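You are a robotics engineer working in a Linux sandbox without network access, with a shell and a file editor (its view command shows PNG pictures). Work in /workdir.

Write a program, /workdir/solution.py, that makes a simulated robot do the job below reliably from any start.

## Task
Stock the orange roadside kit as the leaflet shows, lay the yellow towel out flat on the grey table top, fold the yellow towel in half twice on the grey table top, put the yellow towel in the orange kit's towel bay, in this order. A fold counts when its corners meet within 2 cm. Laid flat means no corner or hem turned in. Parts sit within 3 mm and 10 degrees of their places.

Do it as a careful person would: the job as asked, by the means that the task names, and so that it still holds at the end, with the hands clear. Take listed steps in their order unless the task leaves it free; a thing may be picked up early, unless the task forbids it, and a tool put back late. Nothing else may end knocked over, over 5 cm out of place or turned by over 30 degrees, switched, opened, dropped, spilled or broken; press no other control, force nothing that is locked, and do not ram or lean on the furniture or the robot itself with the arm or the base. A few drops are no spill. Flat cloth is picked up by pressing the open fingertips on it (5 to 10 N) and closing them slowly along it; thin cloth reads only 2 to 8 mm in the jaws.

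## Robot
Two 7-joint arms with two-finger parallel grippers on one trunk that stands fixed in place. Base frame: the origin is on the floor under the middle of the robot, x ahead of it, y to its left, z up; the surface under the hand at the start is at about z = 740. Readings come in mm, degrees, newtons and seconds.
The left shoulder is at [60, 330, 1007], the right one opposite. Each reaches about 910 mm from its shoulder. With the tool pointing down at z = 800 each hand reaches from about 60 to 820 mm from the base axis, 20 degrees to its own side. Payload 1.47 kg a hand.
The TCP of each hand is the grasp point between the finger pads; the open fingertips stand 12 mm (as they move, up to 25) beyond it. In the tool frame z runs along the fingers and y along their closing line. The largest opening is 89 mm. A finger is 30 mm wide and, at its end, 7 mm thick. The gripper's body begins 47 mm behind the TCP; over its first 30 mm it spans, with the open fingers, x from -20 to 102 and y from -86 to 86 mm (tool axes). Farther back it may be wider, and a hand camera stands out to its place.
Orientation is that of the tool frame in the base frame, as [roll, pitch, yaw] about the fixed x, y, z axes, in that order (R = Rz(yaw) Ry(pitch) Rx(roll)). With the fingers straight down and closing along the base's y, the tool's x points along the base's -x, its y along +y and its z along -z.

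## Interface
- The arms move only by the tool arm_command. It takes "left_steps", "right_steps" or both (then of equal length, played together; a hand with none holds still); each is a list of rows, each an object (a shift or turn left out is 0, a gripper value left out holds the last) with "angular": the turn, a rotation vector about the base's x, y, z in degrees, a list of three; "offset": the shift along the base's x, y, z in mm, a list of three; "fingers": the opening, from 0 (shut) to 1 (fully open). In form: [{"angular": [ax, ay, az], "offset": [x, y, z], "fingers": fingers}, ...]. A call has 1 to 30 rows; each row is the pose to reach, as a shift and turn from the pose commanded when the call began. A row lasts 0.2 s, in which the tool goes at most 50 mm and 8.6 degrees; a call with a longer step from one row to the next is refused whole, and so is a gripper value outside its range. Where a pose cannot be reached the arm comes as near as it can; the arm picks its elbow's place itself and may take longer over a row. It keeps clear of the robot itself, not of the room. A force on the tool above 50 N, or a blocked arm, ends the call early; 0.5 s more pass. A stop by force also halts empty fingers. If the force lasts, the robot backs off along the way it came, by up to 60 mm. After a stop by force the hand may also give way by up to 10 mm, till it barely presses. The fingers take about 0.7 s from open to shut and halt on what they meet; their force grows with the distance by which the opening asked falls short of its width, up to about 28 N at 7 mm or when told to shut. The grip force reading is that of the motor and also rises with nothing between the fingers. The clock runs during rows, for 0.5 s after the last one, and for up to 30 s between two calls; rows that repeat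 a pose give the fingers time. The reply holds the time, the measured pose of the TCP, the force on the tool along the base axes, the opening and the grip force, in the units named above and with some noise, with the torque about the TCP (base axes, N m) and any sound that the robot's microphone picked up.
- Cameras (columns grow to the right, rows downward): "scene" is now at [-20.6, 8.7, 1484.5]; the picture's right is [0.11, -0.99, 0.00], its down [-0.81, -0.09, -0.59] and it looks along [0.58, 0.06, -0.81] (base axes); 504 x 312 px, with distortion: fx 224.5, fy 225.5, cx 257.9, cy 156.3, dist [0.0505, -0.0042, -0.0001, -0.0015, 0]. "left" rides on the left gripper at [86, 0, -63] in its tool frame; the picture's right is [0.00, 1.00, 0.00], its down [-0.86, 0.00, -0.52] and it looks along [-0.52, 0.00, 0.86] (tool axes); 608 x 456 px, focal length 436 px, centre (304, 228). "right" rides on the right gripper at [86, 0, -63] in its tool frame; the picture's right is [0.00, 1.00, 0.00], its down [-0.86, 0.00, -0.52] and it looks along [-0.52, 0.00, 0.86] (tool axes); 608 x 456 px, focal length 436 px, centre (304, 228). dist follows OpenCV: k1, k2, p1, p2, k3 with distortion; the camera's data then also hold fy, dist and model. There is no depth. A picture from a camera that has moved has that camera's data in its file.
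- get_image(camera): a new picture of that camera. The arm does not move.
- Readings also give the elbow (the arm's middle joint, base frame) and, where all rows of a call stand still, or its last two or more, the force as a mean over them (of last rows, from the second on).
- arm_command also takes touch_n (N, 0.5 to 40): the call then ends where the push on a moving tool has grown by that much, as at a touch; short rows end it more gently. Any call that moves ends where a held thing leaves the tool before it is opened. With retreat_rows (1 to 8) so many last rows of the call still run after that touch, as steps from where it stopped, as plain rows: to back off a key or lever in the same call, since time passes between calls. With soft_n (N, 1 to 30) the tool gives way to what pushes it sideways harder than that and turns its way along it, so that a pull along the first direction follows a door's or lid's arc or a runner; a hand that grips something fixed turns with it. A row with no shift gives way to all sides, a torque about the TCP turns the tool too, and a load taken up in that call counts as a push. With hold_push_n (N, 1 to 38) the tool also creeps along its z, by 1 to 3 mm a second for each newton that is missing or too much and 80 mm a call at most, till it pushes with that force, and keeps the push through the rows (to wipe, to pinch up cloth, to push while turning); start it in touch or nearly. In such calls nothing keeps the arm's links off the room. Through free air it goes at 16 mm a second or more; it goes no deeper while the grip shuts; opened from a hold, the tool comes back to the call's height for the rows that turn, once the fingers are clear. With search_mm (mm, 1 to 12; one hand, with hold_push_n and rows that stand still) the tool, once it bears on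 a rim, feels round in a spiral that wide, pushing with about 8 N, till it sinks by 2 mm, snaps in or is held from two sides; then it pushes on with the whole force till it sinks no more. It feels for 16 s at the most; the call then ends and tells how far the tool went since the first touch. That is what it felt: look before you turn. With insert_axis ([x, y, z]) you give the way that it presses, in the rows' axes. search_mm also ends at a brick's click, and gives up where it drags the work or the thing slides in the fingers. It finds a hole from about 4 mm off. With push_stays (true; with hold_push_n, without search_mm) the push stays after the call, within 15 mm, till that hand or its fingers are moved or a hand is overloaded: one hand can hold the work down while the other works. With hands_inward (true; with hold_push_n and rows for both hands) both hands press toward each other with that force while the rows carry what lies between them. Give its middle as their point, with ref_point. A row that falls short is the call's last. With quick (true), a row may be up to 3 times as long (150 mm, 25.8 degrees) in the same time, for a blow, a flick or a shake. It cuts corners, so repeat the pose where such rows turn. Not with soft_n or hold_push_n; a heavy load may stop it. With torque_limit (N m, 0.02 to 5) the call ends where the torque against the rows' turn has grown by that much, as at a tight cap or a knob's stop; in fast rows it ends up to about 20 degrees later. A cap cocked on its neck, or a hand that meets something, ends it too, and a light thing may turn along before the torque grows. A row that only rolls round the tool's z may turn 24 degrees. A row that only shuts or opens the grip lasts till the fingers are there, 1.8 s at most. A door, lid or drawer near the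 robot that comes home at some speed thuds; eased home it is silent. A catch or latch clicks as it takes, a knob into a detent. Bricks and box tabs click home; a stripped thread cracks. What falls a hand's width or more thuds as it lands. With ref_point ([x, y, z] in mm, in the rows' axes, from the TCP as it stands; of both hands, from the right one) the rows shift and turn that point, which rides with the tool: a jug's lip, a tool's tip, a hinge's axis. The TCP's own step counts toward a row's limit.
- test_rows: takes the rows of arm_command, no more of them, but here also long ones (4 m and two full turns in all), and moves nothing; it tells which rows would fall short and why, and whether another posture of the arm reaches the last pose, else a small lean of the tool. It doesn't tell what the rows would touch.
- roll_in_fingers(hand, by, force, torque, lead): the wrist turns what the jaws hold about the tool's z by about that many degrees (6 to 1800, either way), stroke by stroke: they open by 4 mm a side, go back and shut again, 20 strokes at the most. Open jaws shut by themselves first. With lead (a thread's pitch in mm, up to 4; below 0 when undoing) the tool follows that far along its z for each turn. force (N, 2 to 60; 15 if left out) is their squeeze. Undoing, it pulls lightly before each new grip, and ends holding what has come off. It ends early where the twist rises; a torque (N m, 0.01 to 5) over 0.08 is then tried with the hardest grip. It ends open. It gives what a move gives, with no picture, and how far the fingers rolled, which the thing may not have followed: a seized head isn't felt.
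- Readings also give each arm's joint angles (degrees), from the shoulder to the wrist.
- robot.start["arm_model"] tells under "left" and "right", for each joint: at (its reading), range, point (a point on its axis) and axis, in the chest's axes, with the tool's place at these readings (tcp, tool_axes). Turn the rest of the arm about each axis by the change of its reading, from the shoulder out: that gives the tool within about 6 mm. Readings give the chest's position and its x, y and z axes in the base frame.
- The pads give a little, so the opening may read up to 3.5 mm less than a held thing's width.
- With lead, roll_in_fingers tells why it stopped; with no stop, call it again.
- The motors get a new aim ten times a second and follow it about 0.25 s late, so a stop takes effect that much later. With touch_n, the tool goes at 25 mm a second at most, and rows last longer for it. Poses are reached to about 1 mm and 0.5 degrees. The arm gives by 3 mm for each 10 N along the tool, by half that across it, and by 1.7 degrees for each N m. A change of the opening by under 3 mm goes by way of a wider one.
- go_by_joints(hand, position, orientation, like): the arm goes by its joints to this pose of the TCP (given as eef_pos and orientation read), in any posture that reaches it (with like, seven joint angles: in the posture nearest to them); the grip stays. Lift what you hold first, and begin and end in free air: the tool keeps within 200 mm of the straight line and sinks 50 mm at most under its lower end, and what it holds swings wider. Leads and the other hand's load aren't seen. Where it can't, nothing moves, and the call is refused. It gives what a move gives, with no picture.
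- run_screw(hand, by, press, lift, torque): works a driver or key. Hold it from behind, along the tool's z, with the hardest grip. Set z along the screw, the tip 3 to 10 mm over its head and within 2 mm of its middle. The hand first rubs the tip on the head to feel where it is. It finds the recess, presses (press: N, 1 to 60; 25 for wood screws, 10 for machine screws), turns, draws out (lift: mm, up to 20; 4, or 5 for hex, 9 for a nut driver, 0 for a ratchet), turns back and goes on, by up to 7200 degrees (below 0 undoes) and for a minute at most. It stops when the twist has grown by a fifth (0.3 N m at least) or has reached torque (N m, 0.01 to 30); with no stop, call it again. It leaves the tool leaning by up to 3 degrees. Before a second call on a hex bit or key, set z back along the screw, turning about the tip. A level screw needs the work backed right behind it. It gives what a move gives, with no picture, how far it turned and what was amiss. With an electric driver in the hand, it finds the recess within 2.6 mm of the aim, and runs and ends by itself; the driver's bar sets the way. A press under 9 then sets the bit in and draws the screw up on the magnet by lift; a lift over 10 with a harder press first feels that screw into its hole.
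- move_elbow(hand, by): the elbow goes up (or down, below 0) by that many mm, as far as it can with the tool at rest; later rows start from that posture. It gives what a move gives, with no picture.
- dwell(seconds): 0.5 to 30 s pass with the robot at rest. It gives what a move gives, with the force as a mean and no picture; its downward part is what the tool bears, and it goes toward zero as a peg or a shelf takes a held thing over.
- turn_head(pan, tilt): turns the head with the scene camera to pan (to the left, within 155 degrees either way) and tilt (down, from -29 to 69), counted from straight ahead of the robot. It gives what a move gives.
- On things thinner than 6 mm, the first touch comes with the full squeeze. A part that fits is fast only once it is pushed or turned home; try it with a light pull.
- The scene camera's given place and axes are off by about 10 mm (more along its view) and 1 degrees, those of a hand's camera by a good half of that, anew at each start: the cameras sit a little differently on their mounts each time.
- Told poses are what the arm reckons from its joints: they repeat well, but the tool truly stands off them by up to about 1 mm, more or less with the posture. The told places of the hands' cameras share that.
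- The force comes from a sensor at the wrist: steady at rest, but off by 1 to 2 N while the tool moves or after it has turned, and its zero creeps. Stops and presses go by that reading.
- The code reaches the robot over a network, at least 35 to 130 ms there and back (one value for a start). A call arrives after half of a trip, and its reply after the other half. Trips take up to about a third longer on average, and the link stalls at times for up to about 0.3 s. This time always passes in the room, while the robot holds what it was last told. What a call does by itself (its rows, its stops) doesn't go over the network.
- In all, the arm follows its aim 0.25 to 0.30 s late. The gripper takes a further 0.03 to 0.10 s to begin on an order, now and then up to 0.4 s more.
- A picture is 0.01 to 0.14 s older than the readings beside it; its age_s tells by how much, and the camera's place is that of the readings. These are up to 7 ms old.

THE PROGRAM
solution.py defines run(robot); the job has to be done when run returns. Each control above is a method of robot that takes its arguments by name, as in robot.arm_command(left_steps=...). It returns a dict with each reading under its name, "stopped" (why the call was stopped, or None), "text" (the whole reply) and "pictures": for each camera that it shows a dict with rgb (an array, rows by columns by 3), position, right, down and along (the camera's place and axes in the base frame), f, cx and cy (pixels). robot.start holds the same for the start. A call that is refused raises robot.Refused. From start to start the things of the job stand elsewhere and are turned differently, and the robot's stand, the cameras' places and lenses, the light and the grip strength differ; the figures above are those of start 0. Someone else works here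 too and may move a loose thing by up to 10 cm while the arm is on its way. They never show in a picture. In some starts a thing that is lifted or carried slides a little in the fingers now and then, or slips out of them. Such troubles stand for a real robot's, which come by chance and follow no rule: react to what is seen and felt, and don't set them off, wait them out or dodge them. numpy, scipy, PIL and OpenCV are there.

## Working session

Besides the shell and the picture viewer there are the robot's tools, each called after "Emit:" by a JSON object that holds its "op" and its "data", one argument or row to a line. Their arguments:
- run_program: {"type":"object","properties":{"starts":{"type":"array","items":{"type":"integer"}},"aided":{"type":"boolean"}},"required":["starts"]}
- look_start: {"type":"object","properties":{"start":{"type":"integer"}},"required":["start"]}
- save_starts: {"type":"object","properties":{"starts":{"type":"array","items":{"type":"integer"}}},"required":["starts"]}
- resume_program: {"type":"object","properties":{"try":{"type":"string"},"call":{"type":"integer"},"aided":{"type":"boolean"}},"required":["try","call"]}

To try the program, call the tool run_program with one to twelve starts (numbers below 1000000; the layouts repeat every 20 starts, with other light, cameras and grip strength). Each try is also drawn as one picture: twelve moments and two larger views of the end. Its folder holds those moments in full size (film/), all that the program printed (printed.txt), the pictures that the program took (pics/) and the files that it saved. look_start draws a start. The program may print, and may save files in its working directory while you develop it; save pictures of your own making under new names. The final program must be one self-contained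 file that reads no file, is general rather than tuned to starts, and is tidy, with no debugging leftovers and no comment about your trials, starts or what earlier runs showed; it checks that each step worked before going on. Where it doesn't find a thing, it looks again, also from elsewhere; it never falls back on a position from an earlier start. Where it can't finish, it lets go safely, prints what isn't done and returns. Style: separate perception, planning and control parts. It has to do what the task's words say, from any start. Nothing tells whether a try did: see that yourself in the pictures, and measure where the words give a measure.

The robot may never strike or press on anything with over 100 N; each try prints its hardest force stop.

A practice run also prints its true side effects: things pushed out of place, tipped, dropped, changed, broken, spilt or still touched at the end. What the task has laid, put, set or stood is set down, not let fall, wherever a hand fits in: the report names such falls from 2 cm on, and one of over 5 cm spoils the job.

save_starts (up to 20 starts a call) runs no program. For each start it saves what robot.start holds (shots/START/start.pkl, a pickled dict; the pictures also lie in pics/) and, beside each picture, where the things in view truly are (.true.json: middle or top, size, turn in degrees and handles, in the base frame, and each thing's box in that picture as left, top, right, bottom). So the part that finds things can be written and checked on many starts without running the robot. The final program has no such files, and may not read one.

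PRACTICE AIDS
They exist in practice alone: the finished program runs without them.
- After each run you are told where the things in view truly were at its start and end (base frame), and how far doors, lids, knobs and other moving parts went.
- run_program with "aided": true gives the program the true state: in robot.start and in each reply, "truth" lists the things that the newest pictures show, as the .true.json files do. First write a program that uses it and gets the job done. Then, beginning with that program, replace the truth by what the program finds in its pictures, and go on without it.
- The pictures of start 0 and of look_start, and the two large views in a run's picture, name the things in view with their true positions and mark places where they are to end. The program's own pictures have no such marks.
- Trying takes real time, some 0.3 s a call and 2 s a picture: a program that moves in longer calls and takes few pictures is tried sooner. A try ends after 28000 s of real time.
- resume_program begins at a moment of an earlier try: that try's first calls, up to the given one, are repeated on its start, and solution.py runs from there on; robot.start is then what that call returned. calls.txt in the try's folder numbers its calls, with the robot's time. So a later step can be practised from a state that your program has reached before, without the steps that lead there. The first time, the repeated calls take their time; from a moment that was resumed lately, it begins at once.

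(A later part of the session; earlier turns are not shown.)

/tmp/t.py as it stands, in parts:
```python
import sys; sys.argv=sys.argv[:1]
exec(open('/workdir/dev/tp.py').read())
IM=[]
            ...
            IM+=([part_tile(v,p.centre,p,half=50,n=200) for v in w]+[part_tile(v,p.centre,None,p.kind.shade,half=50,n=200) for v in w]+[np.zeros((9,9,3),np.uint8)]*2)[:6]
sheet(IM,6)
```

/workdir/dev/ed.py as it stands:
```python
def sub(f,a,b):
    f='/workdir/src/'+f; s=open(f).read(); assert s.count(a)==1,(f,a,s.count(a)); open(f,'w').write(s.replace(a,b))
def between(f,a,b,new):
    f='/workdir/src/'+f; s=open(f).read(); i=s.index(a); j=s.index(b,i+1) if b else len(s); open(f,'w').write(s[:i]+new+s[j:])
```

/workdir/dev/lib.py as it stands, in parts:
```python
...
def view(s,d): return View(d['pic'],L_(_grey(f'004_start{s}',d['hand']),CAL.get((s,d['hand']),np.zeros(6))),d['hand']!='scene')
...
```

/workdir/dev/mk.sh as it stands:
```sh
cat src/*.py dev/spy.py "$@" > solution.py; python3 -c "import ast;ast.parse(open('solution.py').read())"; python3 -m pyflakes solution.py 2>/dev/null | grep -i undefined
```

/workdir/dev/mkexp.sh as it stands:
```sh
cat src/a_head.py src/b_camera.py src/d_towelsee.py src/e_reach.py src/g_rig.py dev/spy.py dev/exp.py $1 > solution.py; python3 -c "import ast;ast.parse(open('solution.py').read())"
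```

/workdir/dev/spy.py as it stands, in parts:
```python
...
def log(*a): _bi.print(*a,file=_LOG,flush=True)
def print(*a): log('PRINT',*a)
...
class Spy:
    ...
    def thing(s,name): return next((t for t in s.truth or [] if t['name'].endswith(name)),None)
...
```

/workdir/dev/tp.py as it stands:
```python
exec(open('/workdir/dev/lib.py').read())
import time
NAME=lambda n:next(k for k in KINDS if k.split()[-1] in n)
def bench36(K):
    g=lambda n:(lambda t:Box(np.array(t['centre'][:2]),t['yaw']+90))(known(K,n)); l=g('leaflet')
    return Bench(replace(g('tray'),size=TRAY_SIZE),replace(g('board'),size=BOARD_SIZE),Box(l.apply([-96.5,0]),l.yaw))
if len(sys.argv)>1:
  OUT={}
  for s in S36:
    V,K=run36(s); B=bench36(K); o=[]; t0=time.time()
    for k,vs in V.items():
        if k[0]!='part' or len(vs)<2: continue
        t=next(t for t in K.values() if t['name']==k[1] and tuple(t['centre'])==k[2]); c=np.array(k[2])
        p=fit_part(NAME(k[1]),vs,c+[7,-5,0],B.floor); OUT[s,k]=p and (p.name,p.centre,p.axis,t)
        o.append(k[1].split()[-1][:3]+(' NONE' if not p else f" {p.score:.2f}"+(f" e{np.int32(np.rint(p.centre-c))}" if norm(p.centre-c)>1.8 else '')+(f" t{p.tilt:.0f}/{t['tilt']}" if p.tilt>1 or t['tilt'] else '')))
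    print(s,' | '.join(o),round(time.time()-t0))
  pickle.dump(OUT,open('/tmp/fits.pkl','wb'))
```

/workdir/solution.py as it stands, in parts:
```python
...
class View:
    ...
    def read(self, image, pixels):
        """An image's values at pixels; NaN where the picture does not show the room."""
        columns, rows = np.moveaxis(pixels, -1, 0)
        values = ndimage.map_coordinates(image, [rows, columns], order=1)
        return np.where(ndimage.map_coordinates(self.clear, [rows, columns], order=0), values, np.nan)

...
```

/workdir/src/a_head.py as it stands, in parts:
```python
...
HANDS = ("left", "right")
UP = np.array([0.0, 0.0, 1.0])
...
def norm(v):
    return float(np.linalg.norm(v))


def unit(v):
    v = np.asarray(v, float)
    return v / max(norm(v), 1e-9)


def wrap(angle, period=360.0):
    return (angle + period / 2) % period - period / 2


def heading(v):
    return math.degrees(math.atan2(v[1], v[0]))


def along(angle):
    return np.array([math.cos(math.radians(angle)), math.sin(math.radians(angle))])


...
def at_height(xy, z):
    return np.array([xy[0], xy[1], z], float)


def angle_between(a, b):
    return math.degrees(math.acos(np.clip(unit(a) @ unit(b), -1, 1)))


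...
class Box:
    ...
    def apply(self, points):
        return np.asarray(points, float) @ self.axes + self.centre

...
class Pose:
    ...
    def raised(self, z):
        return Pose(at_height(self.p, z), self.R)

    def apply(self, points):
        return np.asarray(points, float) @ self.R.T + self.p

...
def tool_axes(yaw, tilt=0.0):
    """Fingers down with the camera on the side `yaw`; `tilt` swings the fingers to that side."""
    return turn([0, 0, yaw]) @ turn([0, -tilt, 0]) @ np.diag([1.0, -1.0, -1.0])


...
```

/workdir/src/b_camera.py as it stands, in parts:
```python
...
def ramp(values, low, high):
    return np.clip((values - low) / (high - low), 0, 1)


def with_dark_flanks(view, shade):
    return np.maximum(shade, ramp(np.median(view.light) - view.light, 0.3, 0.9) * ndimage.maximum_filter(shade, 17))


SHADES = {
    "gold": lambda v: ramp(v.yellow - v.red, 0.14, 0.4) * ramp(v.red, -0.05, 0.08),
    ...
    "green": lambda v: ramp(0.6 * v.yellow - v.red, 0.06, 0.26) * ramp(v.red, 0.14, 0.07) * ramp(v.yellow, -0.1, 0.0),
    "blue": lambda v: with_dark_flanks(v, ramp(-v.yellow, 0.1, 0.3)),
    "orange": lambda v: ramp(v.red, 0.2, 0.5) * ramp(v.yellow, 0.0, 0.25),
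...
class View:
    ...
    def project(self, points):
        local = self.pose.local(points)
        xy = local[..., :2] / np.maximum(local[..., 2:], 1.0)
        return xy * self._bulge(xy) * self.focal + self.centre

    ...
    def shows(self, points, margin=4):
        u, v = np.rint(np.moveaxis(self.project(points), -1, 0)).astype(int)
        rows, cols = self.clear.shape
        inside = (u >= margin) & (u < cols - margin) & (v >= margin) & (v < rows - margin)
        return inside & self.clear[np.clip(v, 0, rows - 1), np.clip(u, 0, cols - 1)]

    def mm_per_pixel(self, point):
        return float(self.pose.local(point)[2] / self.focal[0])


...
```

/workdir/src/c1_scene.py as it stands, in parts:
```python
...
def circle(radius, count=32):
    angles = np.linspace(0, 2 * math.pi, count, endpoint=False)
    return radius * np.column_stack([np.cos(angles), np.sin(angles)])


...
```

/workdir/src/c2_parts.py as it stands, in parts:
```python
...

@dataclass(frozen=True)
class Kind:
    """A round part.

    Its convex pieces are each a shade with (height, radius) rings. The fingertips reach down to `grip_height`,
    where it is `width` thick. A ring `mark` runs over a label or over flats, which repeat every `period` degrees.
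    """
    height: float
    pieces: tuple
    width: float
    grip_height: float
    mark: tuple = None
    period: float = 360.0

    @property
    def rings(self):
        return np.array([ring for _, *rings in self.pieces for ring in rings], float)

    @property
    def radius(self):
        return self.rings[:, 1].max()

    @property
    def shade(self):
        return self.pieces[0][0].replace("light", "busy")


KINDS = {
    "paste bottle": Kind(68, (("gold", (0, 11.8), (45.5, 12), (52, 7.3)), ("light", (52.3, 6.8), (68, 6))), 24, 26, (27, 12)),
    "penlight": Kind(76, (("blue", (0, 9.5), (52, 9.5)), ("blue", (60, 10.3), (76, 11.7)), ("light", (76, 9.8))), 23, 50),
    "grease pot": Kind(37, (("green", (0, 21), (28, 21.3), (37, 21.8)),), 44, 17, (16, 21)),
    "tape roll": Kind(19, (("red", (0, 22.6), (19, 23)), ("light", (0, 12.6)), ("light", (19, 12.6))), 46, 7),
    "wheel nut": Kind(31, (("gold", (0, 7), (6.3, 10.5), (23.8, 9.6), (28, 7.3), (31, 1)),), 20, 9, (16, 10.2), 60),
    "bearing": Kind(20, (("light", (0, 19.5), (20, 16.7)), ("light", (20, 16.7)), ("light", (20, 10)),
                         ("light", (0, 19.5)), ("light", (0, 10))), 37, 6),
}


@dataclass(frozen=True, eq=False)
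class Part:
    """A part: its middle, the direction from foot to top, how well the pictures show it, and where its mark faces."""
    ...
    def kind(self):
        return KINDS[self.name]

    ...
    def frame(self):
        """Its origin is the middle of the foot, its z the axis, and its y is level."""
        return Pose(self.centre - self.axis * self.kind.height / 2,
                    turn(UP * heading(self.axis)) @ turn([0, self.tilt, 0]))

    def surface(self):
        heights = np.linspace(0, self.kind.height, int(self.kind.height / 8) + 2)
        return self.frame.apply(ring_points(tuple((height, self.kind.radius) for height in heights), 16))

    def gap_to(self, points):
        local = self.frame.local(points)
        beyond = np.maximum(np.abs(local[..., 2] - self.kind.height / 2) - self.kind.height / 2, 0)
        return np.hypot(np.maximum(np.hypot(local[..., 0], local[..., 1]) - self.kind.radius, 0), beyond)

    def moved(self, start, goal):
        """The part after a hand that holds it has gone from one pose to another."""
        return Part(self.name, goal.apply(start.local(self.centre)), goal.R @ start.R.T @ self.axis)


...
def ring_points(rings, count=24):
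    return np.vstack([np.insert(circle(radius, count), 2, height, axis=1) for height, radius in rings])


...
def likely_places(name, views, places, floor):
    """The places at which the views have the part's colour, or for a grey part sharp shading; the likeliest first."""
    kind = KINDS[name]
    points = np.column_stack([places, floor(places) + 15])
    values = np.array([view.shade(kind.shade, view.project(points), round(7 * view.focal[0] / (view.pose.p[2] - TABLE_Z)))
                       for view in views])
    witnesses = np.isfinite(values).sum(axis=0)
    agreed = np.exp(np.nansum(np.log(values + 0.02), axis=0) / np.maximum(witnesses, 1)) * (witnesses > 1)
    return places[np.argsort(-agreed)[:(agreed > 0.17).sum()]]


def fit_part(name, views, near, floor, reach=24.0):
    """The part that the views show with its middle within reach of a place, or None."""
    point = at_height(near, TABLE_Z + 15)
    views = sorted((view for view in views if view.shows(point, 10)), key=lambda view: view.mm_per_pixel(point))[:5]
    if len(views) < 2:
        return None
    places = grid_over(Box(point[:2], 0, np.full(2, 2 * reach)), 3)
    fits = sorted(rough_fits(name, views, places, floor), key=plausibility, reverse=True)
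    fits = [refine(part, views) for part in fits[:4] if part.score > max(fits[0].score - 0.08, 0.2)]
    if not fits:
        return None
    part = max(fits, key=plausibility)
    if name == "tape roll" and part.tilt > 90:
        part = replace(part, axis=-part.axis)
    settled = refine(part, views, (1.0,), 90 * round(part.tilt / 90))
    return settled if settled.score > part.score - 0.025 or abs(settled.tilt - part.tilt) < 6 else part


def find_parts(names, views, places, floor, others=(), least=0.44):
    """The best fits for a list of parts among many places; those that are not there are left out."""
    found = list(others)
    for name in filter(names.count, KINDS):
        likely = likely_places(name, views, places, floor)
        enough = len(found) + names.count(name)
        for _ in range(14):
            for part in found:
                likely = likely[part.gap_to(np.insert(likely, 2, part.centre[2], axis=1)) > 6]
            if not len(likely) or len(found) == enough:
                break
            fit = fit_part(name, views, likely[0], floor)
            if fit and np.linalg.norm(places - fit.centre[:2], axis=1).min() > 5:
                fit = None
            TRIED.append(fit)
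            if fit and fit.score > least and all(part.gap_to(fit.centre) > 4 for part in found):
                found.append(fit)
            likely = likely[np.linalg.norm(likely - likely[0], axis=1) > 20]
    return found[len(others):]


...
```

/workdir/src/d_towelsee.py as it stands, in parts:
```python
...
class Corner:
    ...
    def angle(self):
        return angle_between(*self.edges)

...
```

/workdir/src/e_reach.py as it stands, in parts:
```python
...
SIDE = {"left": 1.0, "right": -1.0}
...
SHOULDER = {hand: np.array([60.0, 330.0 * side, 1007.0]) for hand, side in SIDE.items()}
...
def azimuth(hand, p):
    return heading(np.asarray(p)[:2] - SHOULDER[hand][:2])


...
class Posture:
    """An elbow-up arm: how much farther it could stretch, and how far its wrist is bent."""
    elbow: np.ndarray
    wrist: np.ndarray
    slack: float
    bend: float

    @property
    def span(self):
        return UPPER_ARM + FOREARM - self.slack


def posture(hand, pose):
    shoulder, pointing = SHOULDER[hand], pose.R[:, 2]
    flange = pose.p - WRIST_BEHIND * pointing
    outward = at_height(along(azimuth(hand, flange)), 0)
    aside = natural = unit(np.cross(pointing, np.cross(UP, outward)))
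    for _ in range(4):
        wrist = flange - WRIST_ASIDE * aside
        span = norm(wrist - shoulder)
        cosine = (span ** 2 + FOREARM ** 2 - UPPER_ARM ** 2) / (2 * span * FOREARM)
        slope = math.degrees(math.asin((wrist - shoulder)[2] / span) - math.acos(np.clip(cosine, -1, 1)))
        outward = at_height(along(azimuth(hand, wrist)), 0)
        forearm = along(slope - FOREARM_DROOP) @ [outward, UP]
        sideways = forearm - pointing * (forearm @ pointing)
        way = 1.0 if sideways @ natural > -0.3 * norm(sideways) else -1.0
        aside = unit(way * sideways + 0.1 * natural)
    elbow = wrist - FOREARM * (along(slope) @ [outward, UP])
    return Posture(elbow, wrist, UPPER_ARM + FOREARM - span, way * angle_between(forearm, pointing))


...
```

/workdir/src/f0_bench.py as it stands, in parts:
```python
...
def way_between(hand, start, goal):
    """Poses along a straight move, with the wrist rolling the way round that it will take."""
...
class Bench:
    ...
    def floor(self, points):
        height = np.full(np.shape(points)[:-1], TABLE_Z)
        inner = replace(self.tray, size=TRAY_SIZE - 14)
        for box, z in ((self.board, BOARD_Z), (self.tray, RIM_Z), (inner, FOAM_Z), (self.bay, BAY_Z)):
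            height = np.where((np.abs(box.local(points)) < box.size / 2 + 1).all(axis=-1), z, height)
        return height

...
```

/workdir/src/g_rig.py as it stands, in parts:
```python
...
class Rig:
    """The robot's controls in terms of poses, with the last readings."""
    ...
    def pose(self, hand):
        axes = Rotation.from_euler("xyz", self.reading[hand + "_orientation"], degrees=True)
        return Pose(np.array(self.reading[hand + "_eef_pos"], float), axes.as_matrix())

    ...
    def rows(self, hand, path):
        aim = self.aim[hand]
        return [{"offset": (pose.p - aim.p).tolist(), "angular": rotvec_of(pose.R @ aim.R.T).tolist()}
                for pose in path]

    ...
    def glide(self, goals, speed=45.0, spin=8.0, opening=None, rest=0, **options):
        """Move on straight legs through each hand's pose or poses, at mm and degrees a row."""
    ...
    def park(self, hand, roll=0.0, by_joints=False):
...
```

View /tmp/m.png

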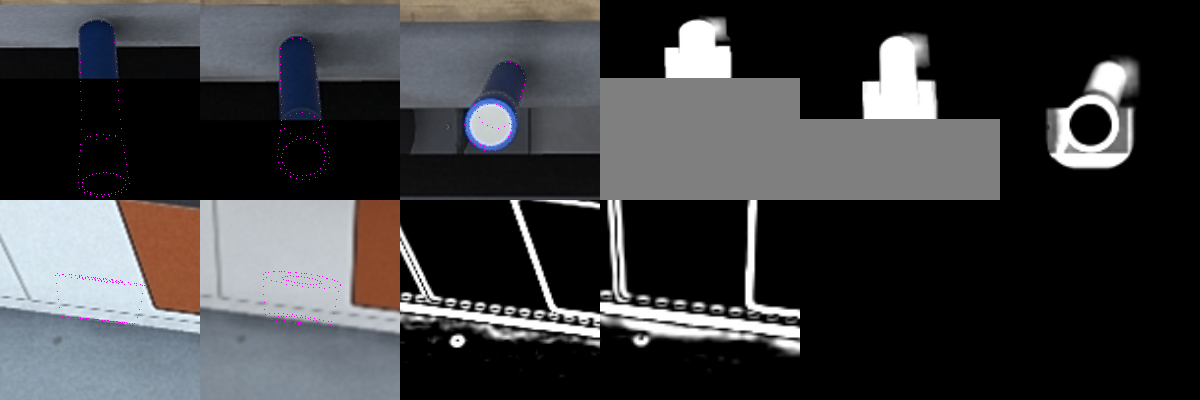

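```bash
cd /workdir && cat > /tmp/e1.py <<'E'
exec(open('/workdir/dev/ed.py').read())
between('b_camera.py','def with_dark_flanks','SHADES =','')
sub('b_camera.py','''with_dark_flanks(v, ramp(-v.yellow, 0.1, 0.3)),''','''ramp(-v.yellow, 0.1, 0.3),
    "cool": lambda v: 2 * ramp(-v.yellow, -0.3, 0.3),''')
f='c2_parts.py'
between(f,'@dataclass(frozen=True)\nclass Kind','@dataclass(frozen=True, eq=False)','''@dataclass(frozen=True)
class Kind:
    """A round part, sought by its `shade` and accepted from a score of `least`.

    Its convex pieces are each a shade with (height, radius) rings. The fingertips reach down to `grip_height`,
    where it is `width` thick. The ring `mark` runs over a label or over flats, which repeat every `period` degrees.
    """
    shade: str
    least: float
    pieces: tuple
    width: float
    grip_height: float
    mark: tuple = None
    period: float = 360.0

    @functools.cached_property
    def rings(self):
        return np.array([ring for _, *rings in self.pieces for ring in rings], float)

    @functools.cached_property
    def height(self):
        return self.rings[:, 0].max()

    @functools.cached_property
    def radius(self):
        return self.rings[:, 1].max()


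KINDS = {
    "paste bottle": Kind("gold", 0.41, (("gold", (0, 11.8), (45.5, 12), (52, 7.3)), ("light", (52.3, 6.8), (68, 6))),
                         width=24, grip_height=26, mark=(30, 12)),
    "penlight": Kind("blue", 0.28, (("cool", (0, 9.5), (52, 9.5)), ("cool", (60, 10.3), (76, 11.7)), ("light", (76, 9.8))),
                     width=23, grip_height=50),
    "grease pot": Kind("green", 0.38, (("green", (0, 21), (28, 21.3), (37, 21.8)),),
                       width=44, grip_height=17, mark=(16, 21)),
    "tape roll": Kind("red", 0.38, (("red", (0, 22.6), (19, 23)), ("light", (0, 12.6)), ("light", (19, 12.6))),
                      width=46, grip_height=7),
    "wheel nut": Kind("gold", 0.45, (("gold", (0, 7), (6.3, 10.5), (23.8, 9.6), (28, 7.3), (31, 1)),),
                      width=20, grip_height=9, mark=(16, 10.2), period=60),
    "bearing": Kind("busy", 0.33, (("light", (0, 19.5), (20, 16.7)), ("light", (20, 16.7)), ("light", (20, 10)),
                                   ("light", (0, 19.5)), ("light", (0, 10))), width=37, grip_height=6),
}


''')
sub(f,'''    views = sorted((view for view in views if view.shows(point, 10)), key=lambda view: view.mm_per_pixel(point))[:5]
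''','''    views = [view for view in views if view.shows([point, point + 30 * UP]).all()
             and angle_between(view.pose.p - point, UP) < 55]
    views = sorted(views, key=lambda view: view.mm_per_pixel(point))[:5]
''')
sub(f,', least=0.44)',')'); sub(f,'fit.score > least','fit.score > fit.kind.least')
E
python3 /tmp/e1.py; sed -i 's/^for s in (101.*/for s in S36:/; s/^sheet(IM,6)//' /tmp/t.py; python3 dev/tp.py 1 | grep -o "pen.*" | tr '\n' ';' & python3 /tmp/t.py; wait
```

```text
100 8 bot 0.58 | pen 0.44 | pot 0.73 | rol 0.72 | nut 0.68 | nut 0.70 t6/0 | nut 0.64 | bea 0.53 6
101 7 bot 0.63 | pen 0.63 | pot 0.73 | rol 0.71 | nut 0.59 t10/0 | nut 0.64 t9/0 | nut 0.42 X[ 526 -158] | nut 0.45 X[ 525 -156] | bea 0.48 e4 9
102 7 bot 0.50 | pen 0.48 | pot 0.70 | rol 0.68 | nut 0.66 | nut 0.66 | nut 0.46 X[345 -86] | bea 0.59 11
103 8 bot 0.61 | pen 0.73 | pot 0.72 | rol 0.62 | nut 0.70 t9/0 | nut 0.71 t79/93 | nut 0.69 t12/0 | bea 0.50 t15/16 7
104 8 bot 0.60 | pen 0.49 | pot 0.74 | rol 0.67 | nut 0.61 | nut 0.61 | nut 0.67 | bea 0.50 76
105 8 bot 0.64 e7 | pen 0.44 | pot 0.65 | rol 0.73 t19/20 | nut 0.68 t103/93 | nut 0.68 t12/0 | nut 0.68 | bea 0.71 5
107 8 bot 0.65 | pen 0.40 | pot 0.74 | rol 0.78 e3 t14/15 | nut 0.64 | nut 0.58 | nut 0.68 t9/0 | bea 0.69 5
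108 8 bot 0.62 | pen 0.45 | pot 0.67 | rol 0.64 | nut 0.54 t90/93 | nut 0.59 t11/0 | nut 0.61 t8/0 | bea 0.54 e3 8
111 8 bot 0.47 t90/90 | pen 0.45 | pot 0.62 | rol 0.70 | nut 0.60 | nut 0.64 | nut 0.60 t10/0 | bea 0.44 7
112 8 bot 0.72 | pen 0.68 | pot 0.75 | rol 0.76 t23/23 | nut 0.66 t6/0 | nut 0.68 t10/0 | nut 0.44 X[ 484 -439] | nut 0.73 t90/93 | bea 0.69 6
113 8 bot 0.49 t90/90 | pen 0.43 | pot 0.53 | rol 0.65 | nut 0.63 t10/0 | nut 0.54 | nut 0.61 t7/0 | bea 0.43 5
115 7 pen 0.56 | pot 0.64 | rol 0.65 | nut 0.74 t69/93 | nut 0.64 | nut 0.59 t12/0 | bea 0.46 7
```

```bash
cd /workdir && cat > /tmp/e1.py <<'E'
exec(open('/workdir/dev/ed.py').read())
sub('b_camera.py','''    def shade(self''','''    def hide(self, points):
        """Treat what a body covers in the picture as unseen."""
        hull = cv2.convexHull(np.int32(self.project(points).clip(-9999, 9999)))
        self.clear = cv2.fillConvexPoly(np.uint8(self.clear), hull, 0) > 0
        self._shades = {}

    def shade(self''')
f='c2_parts.py'
between(f,'    def gap_to','    def moved','')
between(f,'def find_parts',None,'''def find_spin(part, views):
    """Which way a part's label or one of its flats faces, in its own frame; None if that does not show."""
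    kind = part.kind
    if not kind.mark:
        return None
    points = part.frame.apply(ring_points((kind.mark,), 120))
    normals = circle(1.0, 120) @ part.frame.R.T[:2]
    signs = []
    for view in views:
        if kind.period == 360:
            sign = view.shade(kind.shade, view.project(points)) < 0.2
        else:
            light = view.shade("light", view.project(points))
            sign = np.abs(np.roll(light, 2) - np.roll(light, -2))
        facing = normals @ unit(view.pose.p - part.centre)
        weights = ramp(facing / max(facing.max(), 0.3), 0.3, 0.6)
        signs.append((np.nan_to_num(sign) * weights, weights))
    sign, weights = np.sum(signs, axis=0)
    if not weights.any():
        return None
    sign = sign / (weights + 0.1) if kind.period == 360 else sign - weights * sign.sum() / weights.sum()
    phase = sign @ np.exp(1j * np.linspace(0, 2 * math.pi, 120, endpoint=False) * 360 / kind.period)
    AMP[:] = [abs(phase)]
    return np.angle(phase, deg=True) * kind.period / 360 if abs(phase) > 1 else None


def find_parts(names, views, places, floor):
    """The parts of a list that the views show among many places; each one found is hidden in the views."""
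    found = []
    for name in filter(names.count, KINDS):
        untried = places
        for _ in range(14):
            untried = likely_places(name, views, untried, floor)
            if not len(untried) or [part.name for part in found].count(name) == names.count(name):
                break
            fit = fit_part(name, views, untried[0], floor)
            TRIED.append(fit)
            if fit and fit.score > fit.kind.least and np.linalg.norm(places - fit.centre[:2], axis=1).min() < 5:
                found.append(fit)
                for view in views:
                    view.hide(fit.surface())
            untried = untried[np.linalg.norm(untried - untried[0], axis=1) > 20]
    return found


TRIED = []
AMP = []
''')
sub(f,'''    kind = KINDS[name]
    points = np.column_stack([places, floor(places) + 15])
    values = np.array([view.shade(kind.shade,''','''    if not len(places):
        return places
    shade, points = KINDS[name].shade, np.column_stack([places, floor(places) + 15])
    values = np.array([view.shade(shade,''')
E
python3 /tmp/e1.py; sed -i 's/^@functools.cache\ndef run36/XX/' dev/lib.py; python3 - <<'E'
s=open('/workdir/dev/lib.py').read().replace('@functools.cache\ndef run36','@functools.lru_cache(2)\ndef run36'); open('/workdir/dev/lib.py','w').write(s)
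s=open('/workdir/dev/tp.py').read().replace("""if p.tilt>1 or t['tilt'] else '')))""","""if p.tilt>1 or t['tilt'] else '')))
        if p and p.kind.mark and p.tilt<1: sp=find_spin(p,vs); o[-1]+=f" s{'-' if sp is None else round(wrap(sp+heading(p.axis)-t['yaw'],p.kind.period))}a{AMP[0]:.0f}\""""); open('/workdir/dev/tp.py','w').write(s)
E
python3 dev/tp.py 1; python3 /tmp/t.py | cut -c1-220
```

```text
100 pot 0.69 s-92a26 | rol 0.69 | bea 0.56 | bot 0.57 s-72a28 | nut 0.60 s-1a7 | nut 0.59 s3a10 | pen 0.57 2
101 pot 0.69 s-94a26 | rol 0.70 | bea 0.52 | bot 0.67 s-93a26 | nut 0.54 s1a13 | nut 0.57 s2a13 | nut NONE | pen 0.69 2
102 pot 0.72 s-91a30 | rol 0.65 | bea 0.56 | bot 0.68 s-90a30 | nut 0.55 s0a15 | nut 0.58 s-2a11 | nut 0.61 s2a13 | pen 0.59 2
103 pot 0.69 s-89a30 | rol 0.70 | bea 0.54 t15/16 | bot 0.67 s-81a27 | nut 0.53 s0a11 | nut 0.55 s4a14 | nut 0.59 e[0 2 0] t81/93 | pen 0.73 3
104 pot 0.70 s-86a27 | rol 0.68 | bea 0.56 | bot 0.64 s-84a26 | nut 0.56 s3a13 | nut 0.57 s4a13 | nut 0.56 s-3a13 | pen 0.62 2
105 pot 0.60 s-91a31 | rol 0.70 e[-1  1 -1] t19/20 | bea 0.48 e[-1  2  0] | bot 0.63 s-89a30 | nut 0.57 e[ 0  2 -1] t90/93 | nut 0.56 s4a14 | nut 0.56 s2a6 | pen 0.56 e[-1  2  1] 2
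107 rol 0.74 t15/15 | bea 0.54 | bot 0.66 s-93a28 | nut 0.62 s1a8 | nut 0.56 s-3a8 | nut 0.57 e[-2  1  0] s4a10 | pen 0.58 2
108 pot 0.57 s-91a29 | rol 0.58 | bea 0.50 | bot 0.55 s-91a31 | nut 0.54 e[ 2  0 -1] t90/93 | nut 0.49 s-4a13 | nut 0.44 s0a5 | pen 0.54 2
111 pot 0.56 s-88a29 | rol 0.57 | bea 0.44 | bot 0.48 t90/90 | nut 0.50 s3a10 | nut 0.48 s5a11 | nut 0.55 s2a8 | pen 0.55 2
112 pot 0.69 s-90a29 | rol 0.71 t22/23 | bea 0.58 | bot 0.68 e[ 0 -2 -1] s-90a30 | nut 0.57 s1a7 | nut 0.57 s1a10 | nut 0.66 t90/93 | pen 0.72 2
113 pot 0.63 s-86a28 | rol 0.67 | bea 0.49 | bot 0.58 t90/90 | nut 0.52 s-4a8 | nut 0.54 s-5a10 | nut 0.59 s-7a9 | pen 0.56 2
115 rol 0.66 | bea 0.50 | nut 0.60 s0a9 | nut 0.61 t90/93 | pen 0.73 | bot 0.69 s-90a30 | nut 0.57 s1a9 2
100 8 bot 0.58 | pen 0.44 | pot 0.73 | rol 0.72 | nut 0.68 | nut 0.70 t6/0 | nut 0.64 | bea 0.53 5
101 7 bot 0.63 | pen 0.63 | pot 0.73 | rol 0.71 | nut 0.59 t10/0 | nut 0.64 t9/0 | nut 0.35 X[492 -91] | nut 0.33 X[586 -57] | nut 0.34 X[577 -62] | nut 0.35 X[485 -97] | nut 0.35 X[492 -91] | bea 0.48 e4 6
102 7 bot 0.50 | pen 0.48 | pot 0.70 | rol 0.68 | nut 0.66 | nut 0.66 | nut 0.34 X[ 436 -129] | nut 0.33 X[591 -38] | nut 0.38 X[529  72] | nut 0.34 X[ 436 -129] | nut 0.33 X[584 -44] | bea 0.59 9
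103 8 bot 0.61 | pen 0.73 | pot 0.72 | rol 0.62 | nut 0.70 t9/0 | nut 0.71 t79/93 | nut 0.69 t12/0 | bea 0.50 t15/16 6
104 8 bot 0.60 | pen 0.49 | pot 0.74 | rol 0.67 | nut 0.61 | nut 0.61 | nut 0.67 | bea 0.50 5
105 8 bot 0.64 e7 | pen 0.44 | pot 0.65 | rol 0.73 t19/20 | nut 0.68 t103/93 | nut 0.68 t12/0 | nut 0.68 | bea 0.71 4
107 8 bot 0.65 | pen 0.40 | pot 0.74 | rol 0.78 e3 t14/15 | nut 0.67 | nut 0.58 | nut 0.68 t9/0 | bea 0.69 4
108 8 bot 0.62 | pen 0.45 | pot 0.67 | rol 0.64 | nut 0.54 t90/93 | nut 0.59 t11/0 | nut 0.61 t8/0 | bea 0.54 e3 7
111 8 bot 0.47 t90/90 | pen 0.45 | pot 0.62 | rol 0.70 | nut 0.60 | nut 0.64 | nut 0.60 t10/0 | bea 0.52 X[756 -33] | bea 0.49 X[777  41] | bea 0.44 6
112 8 bot 0.72 | pen 0.68 | pot 0.75 | rol 0.76 t23/23 | nut 0.66 t6/0 | nut 0.68 t10/0 | nut 0.37 X[540   3] | nut 0.73 t90/93 | bea 0.69 5
113 8 bot 0.49 t90/90 | pen 0.43 | pot 0.53 | rol 0.65 | nut 0.63 t10/0 | nut 0.54 | nut 0.61 t7/0 | bea 0.43 5
115 7 pen 0.56 | pot 0.64 | rol 0.65 | nut 0.74 t69/93 | nut 0.64 | nut 0.59 t12/0 | bea 0.46 7
```

```bash
cd /workdir && cat > /tmp/e1.py <<'E'
exec(open('/workdir/dev/ed.py').read())
f='c2_parts.py'
between(f,'def find_spin','def find_parts','''def find_spin(part, views):
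    """Which way a part's label or one of its flats faces, in its own frame."""
    kind, angles = part.kind, np.arange(0, 360, 3)
    points = part.frame.apply(ring_points((kind.mark,), len(angles)))
    normals = circle(1.0, len(angles)) @ part.frame.R.T[:2]
    offsets = wrap(angles[:, None] - angles)
    scores = np.zeros(len(angles))
    for view in views:
        if kind.period == 360:
            signs, template = 0.4 - view.shade(kind.shade, view.project(points)), np.abs(offsets) < 48
        else:
            light = view.shade("light", view.project(points))
            signs, template = np.abs(np.roll(light, 2) - np.roll(light, -2)), -np.cos(2 * math.pi * offsets / kind.period)
        facing = normals @ unit(view.pose.p - part.centre)
        scores += template @ (np.nan_to_num(signs) * ramp(facing / max(facing.max(), 0.3), 0.2, 0.7))
    return float(angles[scores.argmax()])


''')
sub(f,'''            TRIED.append(fit)
''',''); sub(f,'''TRIED = []
AMP = []
''','')
f='e_reach.py'
sub(f,'''how far its wrist is bent."""''','''how far its wrist is bent and rolled."""''')
sub(f,'''    bend: float
''','''    bend: float
    roll: float
''')
sub(f,'''way * angle_between(forearm, pointing))''','''way * angle_between(forearm, pointing),
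                   heading(aside @ pose.R))''')
E
python3 /tmp/e1.py; sed -i 's/a{AMP\[0\]:.0f}//' dev/tp.py; python3 dev/tp.py 1 | grep -o "[a-z]* [0-9.]* s-*[0-9]*" | awk '{printf "%s%s ",substr($1,1,1),substr($3,2)}'
cat > /tmp/e.py <<'E'
def run(robot):
    S=Spy(robot); rig=Rig(S); tray=S.thing('tray')['centre']; mode={(572,255):0}.get(tuple(tray[:2]),None)
    mode=int(open('/dev/null').read() or 0) if False else MODES.get(tuple(tray[:2]),0)
    for h in HANDS:
        rig.park(h,by_joints=True); p=np.array([380,520*SIDE[h],1040.]); rig.glide({h:Pose(p,tool_axes(azimuth(h,p)))})
    def test(h,pose,tag):
        a=posture(h,pose); path=way_between(h,rig.aim[h],pose.raised(pose.p[2]+60)); path=path[:0:-5][::-1]+[pose]
        r=robot.test_rows(**{h+'_steps':rig.rows(h,path)})
        log(tag,pose.p,f'span{a.span:.0f} bend{a.bend:.0f} roll{a.roll:.0f}',{k:v for k,v in r.items() if k not in('text','truth','pictures','stopped')} or r['text'])
    if mode==0:
        for az in(-50,-60,-70,-78):
            for r in (500,680):
                for roll in(-90,0,90): test('left',Pose(at_height(SHOULDER['left'][:2]+along(az)*r,775),tool_axes(az+roll)),(az,r,roll))
    if mode==1:
        for xy in((400,-150),(450,50),(600,-150)):
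            for yaw in range(-135,181,45): test('right',Pose(at_height(xy,770),tool_axes(yaw,65)),(yaw,))
    if mode==2:
        for r in(140,163,190):
            for z in(770,865):
                for roll,t in((0,0),(170,-20),(0,45),(90,0)): test('right',Pose(at_height(SHOULDER['right'][:2]+along(13)*r,z),tool_axes(13+roll,t)),(r,z,roll,t))
E
python3 - <<'E' >> /tmp/e.py
import sys; sys.path.insert(0,'/workdir/dev')
import json,glob
def tray(s):
    for f in glob.glob(f'/workdir/shots/{s}/pics/*scene*.true.json')+glob.glob(f'/workdir/shots/{s}/*scene*.true.json'):
        d=json.load(open(f)); d=d if isinstance(d,list) else next(v for v in d.values() if isinstance(v,list))
        return tuple(next(t for t in d if t['name'].endswith('tray'))['centre'][:2])
print('MODES=',{tray(s):i for i,s in enumerate((0,1,3))})
E
tail -1 /tmp/e.py; sh dev/mk.sh /tmp/e.py
```

```text
p-102 b-88 n28 n-28 p-104 b-103 n-29 n-27 p-102 b-90 n29 n27 n-29 p-99 b-75 n29 n-27 p-77 b-76 n-28 n-26 n26 p-78 b-78 n-26 n-29 b-99 n-28 n27 p-85 b-103 n27 n-30 p-100 n-28 n-25 n-27 p-78 n-29 n-29 p-79 n25 n25 n22 n29 b-96 n-28 MODES= {(522.0, 405.0): 0, (572.0, 305.0): 1, (472.0, 405.0): 2}
```

Emit:
{"op": "run_program", "data": {
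  "starts": [0,1,3],
  "aided": true
}}

```text
start 0: the program ran to its end; ended at 17 s after 29 calls; force stops 0; side effects: none; picture: runs/037_start0/film.png
truly, at the start (base frame, mm): green grease pot middle [673.0, -283.0, 767.0], turned 30.0 degrees; red tape roll middle [464.0, -199.0, 758.0], turned 11.0 degrees; spare wheel bearing middle [334.0, -290.0, 750.0], turned -174.0 degrees; yellow paste bottle middle [550.0, -302.0, 783.0], turned -95.0 degrees; gold wheel nut middle [775.0, -177.0, 755.0], turned 112.0 degrees; gold wheel nut middle [632.0, -88.0, 755.0], turned 89.0 degrees; gold wheel nut middle [570.0, -98.0, 755.0], turned -173.0 degrees; blue penlight middle [369.0, -116.0, 778.0], turned -95.0 degrees; yellow towel middle [479.0, 120.0, 756.0], its own corners [[511.0, 234.0, 741.0], [587.0, 104.0, 741.0], [525.0, 56.0, 760.0], [407.0, 116.0, 743.0]], 35% lying open; grey table top top [670.0, 95.0, 740.0], turned -90.0 degrees; orange kit's towel bay top [457.0, 405.0, 744.0], turned -90.0 degrees; spares board middle [529.0, -247.0, 744.0], turned -89.0 degrees; orange kit tray middle [522.0, 405.0, 750.0], turned -90.0 degrees; roadside kit leaflet middle [806.0, 91.0, 873.0], turned -90.0 degrees
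truly, at the end (base frame, mm): green grease pot middle [673.0, -283.0, 767.0], turned 30.0 degrees; red tape roll middle [464.0, -199.0, 758.0], turned 11.0 degrees; spare wheel bearing middle [334.0, -290.0, 750.0], turned -174.0 degrees; yellow paste bottle middle [550.0, -302.0, 783.0], turned -95.0 degrees; gold wheel nut middle [775.0, -177.0, 755.0], turned 112.0 degrees; gold wheel nut middle [632.0, -88.0, 755.0], turned 89.0 degrees; gold wheel nut middle [570.0, -98.0, 755.0], turned -173.0 degrees; blue penlight middle [369.0, -116.0, 778.0], turned -95.0 degrees; yellow towel middle [479.0, 120.0, 756.0], its own corners [[511.0, 234.0, 741.0], [587.0, 104.0, 741.0], [525.0, 56.0, 760.0], [407.0, 116.0, 743.0]], 35% lying open; grey table top top [670.0, 95.0, 740.0], turned -90.0 degrees; orange kit's towel bay top [457.0, 405.0, 744.0], turned -90.0 degrees; orange kit tray middle [522.0, 405.0, 750.0], turned -90.0 degrees; spares board middle [529.0, -247.0, 744.0], turned -89.0 degrees

start 1: the program ran to its end; ended at 18 s after 30 calls; force stops 0; side effects: none; picture: runs/037_start1/film.png
truly, at the start (base frame, mm): green grease pot middle [578.0, -351.0, 767.0], turned -106.0 degrees; red tape roll middle [473.0, -478.0, 749.0], turned -105.0 degrees; spare wheel bearing middle [736.0, -181.0, 750.0], turned 29.0 degrees; yellow paste bottle middle [526.0, -158.0, 774.0], turned -83.0 degrees; gold wheel nut middle [679.0, -165.0, 755.0], turned -118.0 degrees; gold wheel nut middle [602.0, -467.0, 755.0], turned 33.0 degrees; gold wheel nut middle [432.0, -64.0, 755.0], turned -69.0 degrees; blue penlight middle [409.0, -297.0, 787.0], turned 34.0 degrees; yellow towel middle [516.0, 7.0, 756.0], its own corners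 [[595.0, 84.0, 741.0], [591.0, -76.0, 741.0], [500.0, -109.0, 741.0], [454.0, 24.0, 741.0]], 36% lying open; grey table top top [720.0, -5.0, 740.0], turned -90.0 degrees; orange kit's towel bay top [507.0, 305.0, 744.0], turned -90.0 degrees; orange kit tray middle [572.0, 305.0, 750.0], turned -90.0 degrees; spares board middle [529.0, -314.0, 744.0], turned -89.0 degrees
truly, at the end (base frame, mm): green grease pot middle [578.0, -351.0, 767.0], turned -106.0 degrees; red tape roll middle [473.0, -478.0, 749.0], turned -105.0 degrees; spare wheel bearing middle [736.0, -181.0, 750.0], turned 29.0 degrees; yellow paste bottle middle [526.0, -158.0, 774.0], turned -83.0 degrees; gold wheel nut middle [679.0, -165.0, 755.0], turned -118.0 degrees; gold wheel nut middle [602.0, -467.0, 755.0], turned 33.0 degrees; blue penlight middle [409.0, -297.0, 787.0], turned 34.0 degrees; yellow towel middle [516.0, 7.0, 756.0], its own corners [[595.0, 84.0, 741.0], [591.0, -76.0, 741.0], [500.0, -109.0, 741.0], [454.0, 24.0, 741.0]], 36% lying open; grey table top top [720.0, -5.0, 740.0], turned -90.0 degrees; orange kit's towel bay top [507.0, 305.0, 744.0], turned -90.0 degrees; spares board middle [529.0, -314.0, 744.0], turned -89.0 degrees; orange kit tray middle [572.0, 305.0, 750.0], turned -90.0 degrees

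start 3: the program ran to its end; ended at 14 s after 29 calls; force stops 0; side effects: none; picture: runs/037_start3/film.png
truly, at the start (base frame, mm): green grease pot middle [360.0, -131.0, 767.0], turned -153.0 degrees; red tape roll middle [735.0, -154.0, 749.0], turned 143.0 degrees; spare wheel bearing middle [548.0, -105.0, 755.0], turned -11.0 degrees; yellow paste bottle middle [380.0, -61.0, 774.0], turned -9.0 degrees; gold wheel nut middle [333.0, -30.0, 755.0], turned 85.0 degrees; gold wheel nut middle [669.0, -310.0, 755.0], turned -129.0 degrees; gold wheel nut middle [354.0, -320.0, 750.0], turned 3.0 degrees; blue penlight middle [458.0, -239.0, 787.0], turned 174.0 degrees; yellow towel middle [480.0, 109.0, 756.0], its own corners [[562.0, 193.0, 741.0], [574.0, 42.0, 741.0], [484.0, 6.0, 750.0], [382.0, 143.0, 741.0]], 37% lying open; grey table top top [620.0, 95.0, 740.0], turned -90.0 degrees; orange kit's towel bay top [407.0, 405.0, 744.0], turned -90.0 degrees; spares board middle [460.0, -205.0, 744.0], turned -90.0 degrees; orange kit tray middle [472.0, 405.0, 750.0], turned -90.0 degrees
truly, at the end (base frame, mm): green grease pot middle [360.0, -131.0, 767.0], turned -153.0 degrees; red tape roll middle [735.0, -154.0, 749.0], turned 143.0 degrees; spare wheel bearing middle [548.0, -105.0, 755.0], turned -11.0 degrees; yellow paste bottle middle [380.0, -61.0, 774.0], turned -9.0 degrees; gold wheel nut middle [333.0, -30.0, 755.0], turned 85.0 degrees; gold wheel nut middle [669.0, -310.0, 755.0], turned -129.0 degrees; gold wheel nut middle [354.0, -320.0, 750.0], turned 3.0 degrees; blue penlight middle [458.0, -239.0, 787.0], turned 174.0 degrees; yellow towel middle [480.0, 109.0, 756.0], its own corners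 [[562.0, 193.0, 741.0], [574.0, 42.0, 741.0], [484.0, 6.0, 750.0], [382.0, 143.0, 741.0]], 37% lying open; grey table top top [620.0, 95.0, 740.0], turned -90.0 degrees; orange kit's towel bay top [407.0, 405.0, 744.0], turned -90.0 degrees; orange kit tray middle [472.0, 405.0, 750.0], turned -90.0 degrees; spares board middle [460.0, -205.0, 744.0], turned -90.0 degrees
```

```bash
cd /workdir && sed -i 's/np.abs(offsets) < 48/np.abs(offsets) < 61/' src/c2_parts.py; python3 dev/tp.py 1 | grep -o "[pb]ot [0-9.]* s-*[0-9]*" | awk '{printf "%s%s ",substr($1,1,1),substr($3,2)}'; echo; for s in 0 1 3; do grep -v "^  #" runs/037_start$s/log.txt | sed 's/All [0-9]* rows.*/OK/; s/\. */ /g' | cut -c1-190; done
```

```text
p-90 b-85 p-92 b-91 p-90 b-90 p-87 b-87 p-89 b-88 p-90 b-87 b-87 p-94 b-91 p-88 p-93 p-94 b-90 
(-50, 500, -90) [381 4 -53 775 ] span424 bend35 roll-90 {'every row is in reach': ''}
(-50, 500, 0) [381 4 -53 775 ] span424 bend35 roll-0 {'every row is in reach': ''}
(-50, 500, 90) [381 4 -53 775 ] span424 bend35 roll90 {'every row is in reach': ''}
(-50, 680, -90) [ 497 1 -190 9  775 ] span604 bend59 roll-90 {'every row is in reach': ''}
(-50, 680, 0) [ 497 1 -190 9  775 ] span604 bend59 roll-0 {'every row is in reach': ''}
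(-50, 680, 90) [ 497 1 -190 9  775 ] span604 bend59 roll90 {'every row is in reach': ''}
(-60, 500, -90) [ 310 -103 775 ] span424 bend35 roll-90 {'left hand would fall short': 'row 7, 8 (row 7: joint 7 at its end (1 is at the shoulder); short by 15 0 mm and 48 0 degrees; another
(-60, 500, 0) [ 310 -103 775 ] span424 bend35 roll0 {'every row is in reach': ''}
(-60, 500, 90) [ 310 -103 775 ] span424 bend35 roll90 {'every row is in reach': ''}
(-60, 680, -90) [ 400 -258 9  775 ] span604 bend59 roll-90 {'left hand would fall short': 'row 8, 9 (row 8: joint 7 at its end (1 is at the shoulder); short by 20 0 mm and 65 0 degrees; anot
(-60, 680, 0) [ 400 -258 9  775 ] span604 bend59 roll0 {'every row is in reach': ''}
(-60, 680, 90) [ 400 -258 9  775 ] span604 bend59 roll90 {'every row is in reach': ''}
(-70, 500, -90) [ 231 -139 8  775 ] span424 bend35 roll-90 {'left hand would fall short': "row 7, 8 (row 7: the arm would meet the robot's body; short by 17 0 mm and 57 0 degrees; another po
(-70, 500, 0) [ 231 -139 8  775 ] span424 bend35 roll-0 {'every row is in reach': ''}
(-70, 500, 90) [ 231 -139 8  775 ] span424 bend35 roll90 {'every row is in reach': ''}
(-70, 680, -90) [ 292 6 -309 775 ] span604 bend59 roll-90 {'left hand would fall short': 'row 9, 10 (row 9: joint 7 at its end (1 is at the shoulder); short by 20 0 mm and 65 0 degrees; anot
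(-70, 680, 0) [ 292 6 -309 775 ] span604 bend59 roll-0 {'every row is in reach': ''}
(-70, 680, 90) [ 292 6 -309 775 ] span604 bend59 roll90 {'every row is in reach': ''}
(-78, 500, -90) [ 164 -159 1  775 ] span424 bend35 roll-90 {'left hand would fall short': "row 8, 9 (row 8: the arm would meet the robot's body; short by 18 0 mm and 61 0 degrees; another po
(-78, 500, 0) [ 164 -159 1  775 ] span424 bend35 roll-0 {'every row is in reach': ''}
(-78, 500, 90) [ 164 -159 1  775 ] span424 bend35 roll90 {'every row is in reach': ''}
(-78, 680, -90) [ 201 4 -335 1  775 ] span604 bend59 roll-90 {'left hand would fall short': 'row 9, 10 (row 9: the arm would meet the other arm; short by 30 0 mm and 99 0 degrees; no clear p
(-78, 680, 0) [ 201 4 -335 1  775 ] span604 bend59 roll-0 {'left hand would fall short': 'row 9, 10 (row 9: the arm would meet the other arm; short by 33 0 mm and 4 0 degrees; no clear postu
(-78, 680, 90) [ 201 4 -335 1  775 ] span604 bend59 roll90 {'every row is in reach': ''}
(-135,) [ 400 -150 770 ] span573 bend110 roll-172 {'every row is in reach': ''}
(-90,) [ 400 -150 770 ] span493 bend91 roll-160 {'every row is in reach': ''}
(-45,) [ 400 -150 770 ] span357 bend70 roll-159 {'every row is in reach': ''}
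(0,) [ 400 -150 770 ] span260 bend-80 roll-25 {'every row is in reach': ''}
(45,) [ 400 -150 770 ] span244 bend-92 roll20 {'every row is in reach': ''}
(90,) [ 400 -150 770 ] span323 bend66 roll161 {'every row is in reach': ''}
(135,) [ 400 -150 770 ] span463 bend86 roll159 {'every row is in reach': ''}
(180,) [ 400 -150 770 ] span561 bend106 roll168 {'every row is in reach': ''}
(-135,) [450 50 770 ] span739 bend137 roll-179 {'right hand would fall short': 'row 6, 7 (row 6: the arm is stretched; short by 75 0 mm and 15 0 degrees; no clear posture reaches the last po
(-90,) [450 50 770 ] span678 bend127 roll-145 {'right hand would fall short': 'row 6, 7 (row 6: the arm is stretched; short by 17 0 mm and 2 0 degrees; no clear posture reaches the last pose
(-45,) [450 50 770 ] span540 bend83 roll-143 {'every row is in reach': ''}
(0,) [450 50 770 ] span457 bend-62 roll6 {'every row is in reach': ''}
(45,) [450 50 770 ] span352 bend-73 roll0 {'every row is in reach': ''}
(90,) [450 50 770 ] span464 bend-62 roll-7 {'every row is in reach': ''}
(135,) [450 50 770 ] span545 bend84 roll143 {'every row is in reach': ''}
(180,) [450 50 770 ] span682 bend127 roll146 {'right hand would fall short': 'row 6, 7 (row 6: the arm is stretched; short by 25 0 mm and 77 0 degrees; no clear posture reaches the last pose
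(-135,) [ 600 -150 770 ] span742 bend134 roll-158 {'right hand would fall short': 'row 5, 6 (row 5: the arm is stretched; short by 58 0 mm and 15 0 degrees; no clear posture reaches the last
(-90,) [ 600 -150 770 ] span625 bend103 roll-139 {'every row is in reach': ''}
(-45,) [ 600 -150 770 ] span473 bend65 roll-142 {'every row is in reach': ''}
(0,) [ 600 -150 770 ] span391 bend-66 roll-2 {'every row is in reach': ''}
(45,) [ 600 -150 770 ] span412 bend-63 roll-0 {'every row is in reach': ''}
(90,) [ 600 -150 770 ] span500 bend70 roll141 {'every row is in reach': ''}
(135,) [ 600 -150 770 ] span649 bend117 roll134 {'every row is in reach': ''}
(180,) [ 600 -150 770 ] span753 bend136 roll165 {'right hand would fall short': 'row 5, 6 (row 5: the arm is stretched; short by 28 0 mm and 78 0 degrees; no clear posture reaches the last p
(140, 770, 0, 0) [ 196 4 -298 5  770 ] span65 bend55 roll0 {'right hand would fall short': 'row 4, 5 (row 4: joint 2, 4 at its end (1 is at the shoulder); short by 8 0 mm and 1 0 degrees; an
(140, 770, 170, -20) [ 196 4 -298 5  770 ] span79 bend-26 roll-149 {'right hand would fall short': 'row 4, 5 (row 4: joint 2, 4 at its end (1 is at the shoulder); short by 37 0 mm and 100 0 
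(140, 770, 0, 45) [ 196 4 -298 5  770 ] span21 bend-8 roll-180 {'right hand would fall short': 'row 3, 4, 5 (row 3: joint 2, 4 at its end (1 is at the shoulder); short by 43 0 mm and 7 0 deg
(140, 770, 90, 0) [ 196 4 -298 5  770 ] span65 bend55 roll90 {'right hand would fall short': "row 4, 5 (row 4: the arm would meet the robot's body; short by 34 0 mm and 13 0 degrees; no clea
(140, 865, 0, 0) [ 196 4 -298 5  865 ] span123 bend81 roll0 {'every row is in reach': ''}
(140, 865, 170, -20) [ 196 4 -298 5  865 ] span117 bend63 roll94 {'right hand would fall short': "row 4, 5 (row 4: the arm would meet the robot's body; short by 29 0 mm and 93 0 degrees; no 
(140, 865, 0, 45) [ 196 4 -298 5  865 ] span88 bend-63 roll-180 {'right hand would fall short': 'row 3, 4 (row 3: joint 4 at its end (1 is at the shoulder); short by 99 0 mm and 20 0 degrees
(140, 865, 90, 0) [ 196 4 -298 5  865 ] span123 bend81 roll90 {'right hand would fall short': "row 3, 4 (row 3: the arm would meet the robot's body; short by 26 0 mm and 11 0 degrees; no cle
(163, 770, 0, 0) [ 218 8 -293 3  770 ] span88 bend37 roll-0 {'right hand would fall short': 'row 5 (row 5: joint 2, 4 at its end (1 is at the shoulder); short by 31 0 mm and 0 0 degrees; ano
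(163, 770, 170, -20) [ 218 8 -293 3  770 ] span88 bend-21 roll-149 {'right hand would fall short': 'row 4, 5 (row 4: joint 2, 4 at its end (1 is at the shoulder); short by 31 0 mm and 88 0 d
(163, 770, 0, 45) [ 218 8 -293 3  770 ] span43 bend-21 roll180 {'right hand would fall short': 'row 3, 4, 5 (row 3: joint 4 at its end (1 is at the shoulder); short by 54 0 mm and 10 0 degre
(163, 770, 90, 0) [ 218 8 -293 3  770 ] span88 bend37 roll90 {'right hand would fall short': 'row 5 (row 5: joint 2, 4 at its end (1 is at the shoulder); short by 31 0 mm and 0 0 degrees; an
(163, 865, 0, 0) [ 218 8 -293 3  865 ] span136 bend71 roll-0 {'every row is in reach': ''}
(163, 865, 170, -20) [ 218 8 -293 3  865 ] span90 bend74 roll101 {'right hand would fall short': "row 4, 5 (row 4: the arm would meet the robot's body; short by 11 0 mm and 36 0 degrees; no 
(163, 865, 0, 45) [ 218 8 -293 3  865 ] span96 bend-47 roll180 {'right hand would fall short': 'row 3, 4 (row 3: joint 2, 4 at its end (1 is at the shoulder); short by 87 0 mm and 18 0 degre
(163, 865, 90, 0) [ 218 8 -293 3  865 ] span136 bend71 roll90 {'every row is in reach': ''}
(190, 770, 0, 0) [ 245 1 -287 3  770 ] span114 bend29 roll0 {'every row is in reach': ''}
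(190, 770, 170, -20) [ 245 1 -287 3  770 ] span116 bend8 roll-134 {'right hand would fall short': 'row 4, 5 (row 4: joint 2, 4 at its end (1 is at the shoulder); short by 25 0 mm and 71 0 de
(190, 770, 0, 45) [ 245 1 -287 3  770 ] span122 bend4 roll0 {'right hand would fall short': 'row 3, 4, 5 (row 3: joint 2, 4 at its end (1 is at the shoulder); short by 29 0 mm and 5 0 degree
(190, 770, 90, 0) [ 245 1 -287 3  770 ] span114 bend29 roll90 {'every row is in reach': ''}
(190, 865, 0, 0) [ 245 1 -287 3  865 ] span155 bend63 roll0 {'every row is in reach': ''}
(190, 865, 170, -20) [ 245 1 -287 3  865 ] span75 bend79 roll167 {'right hand would fall short': "row 5 (row 5: the arm would meet the robot's body; short by 59 0 mm and 0 0 degrees; another
(190, 865, 0, 45) [ 245 1 -287 3  865 ] span44 bend-93 roll0 {'right hand would fall short': 'row 3, 4 (row 3: joint 4 at its end (1 is at the shoulder); short by 90 0 mm and 19 0 degrees; n
(190, 865, 90, 0) [ 245 1 -287 3  865 ] span155 bend63 roll90 {'every row is in reach': ''}
```

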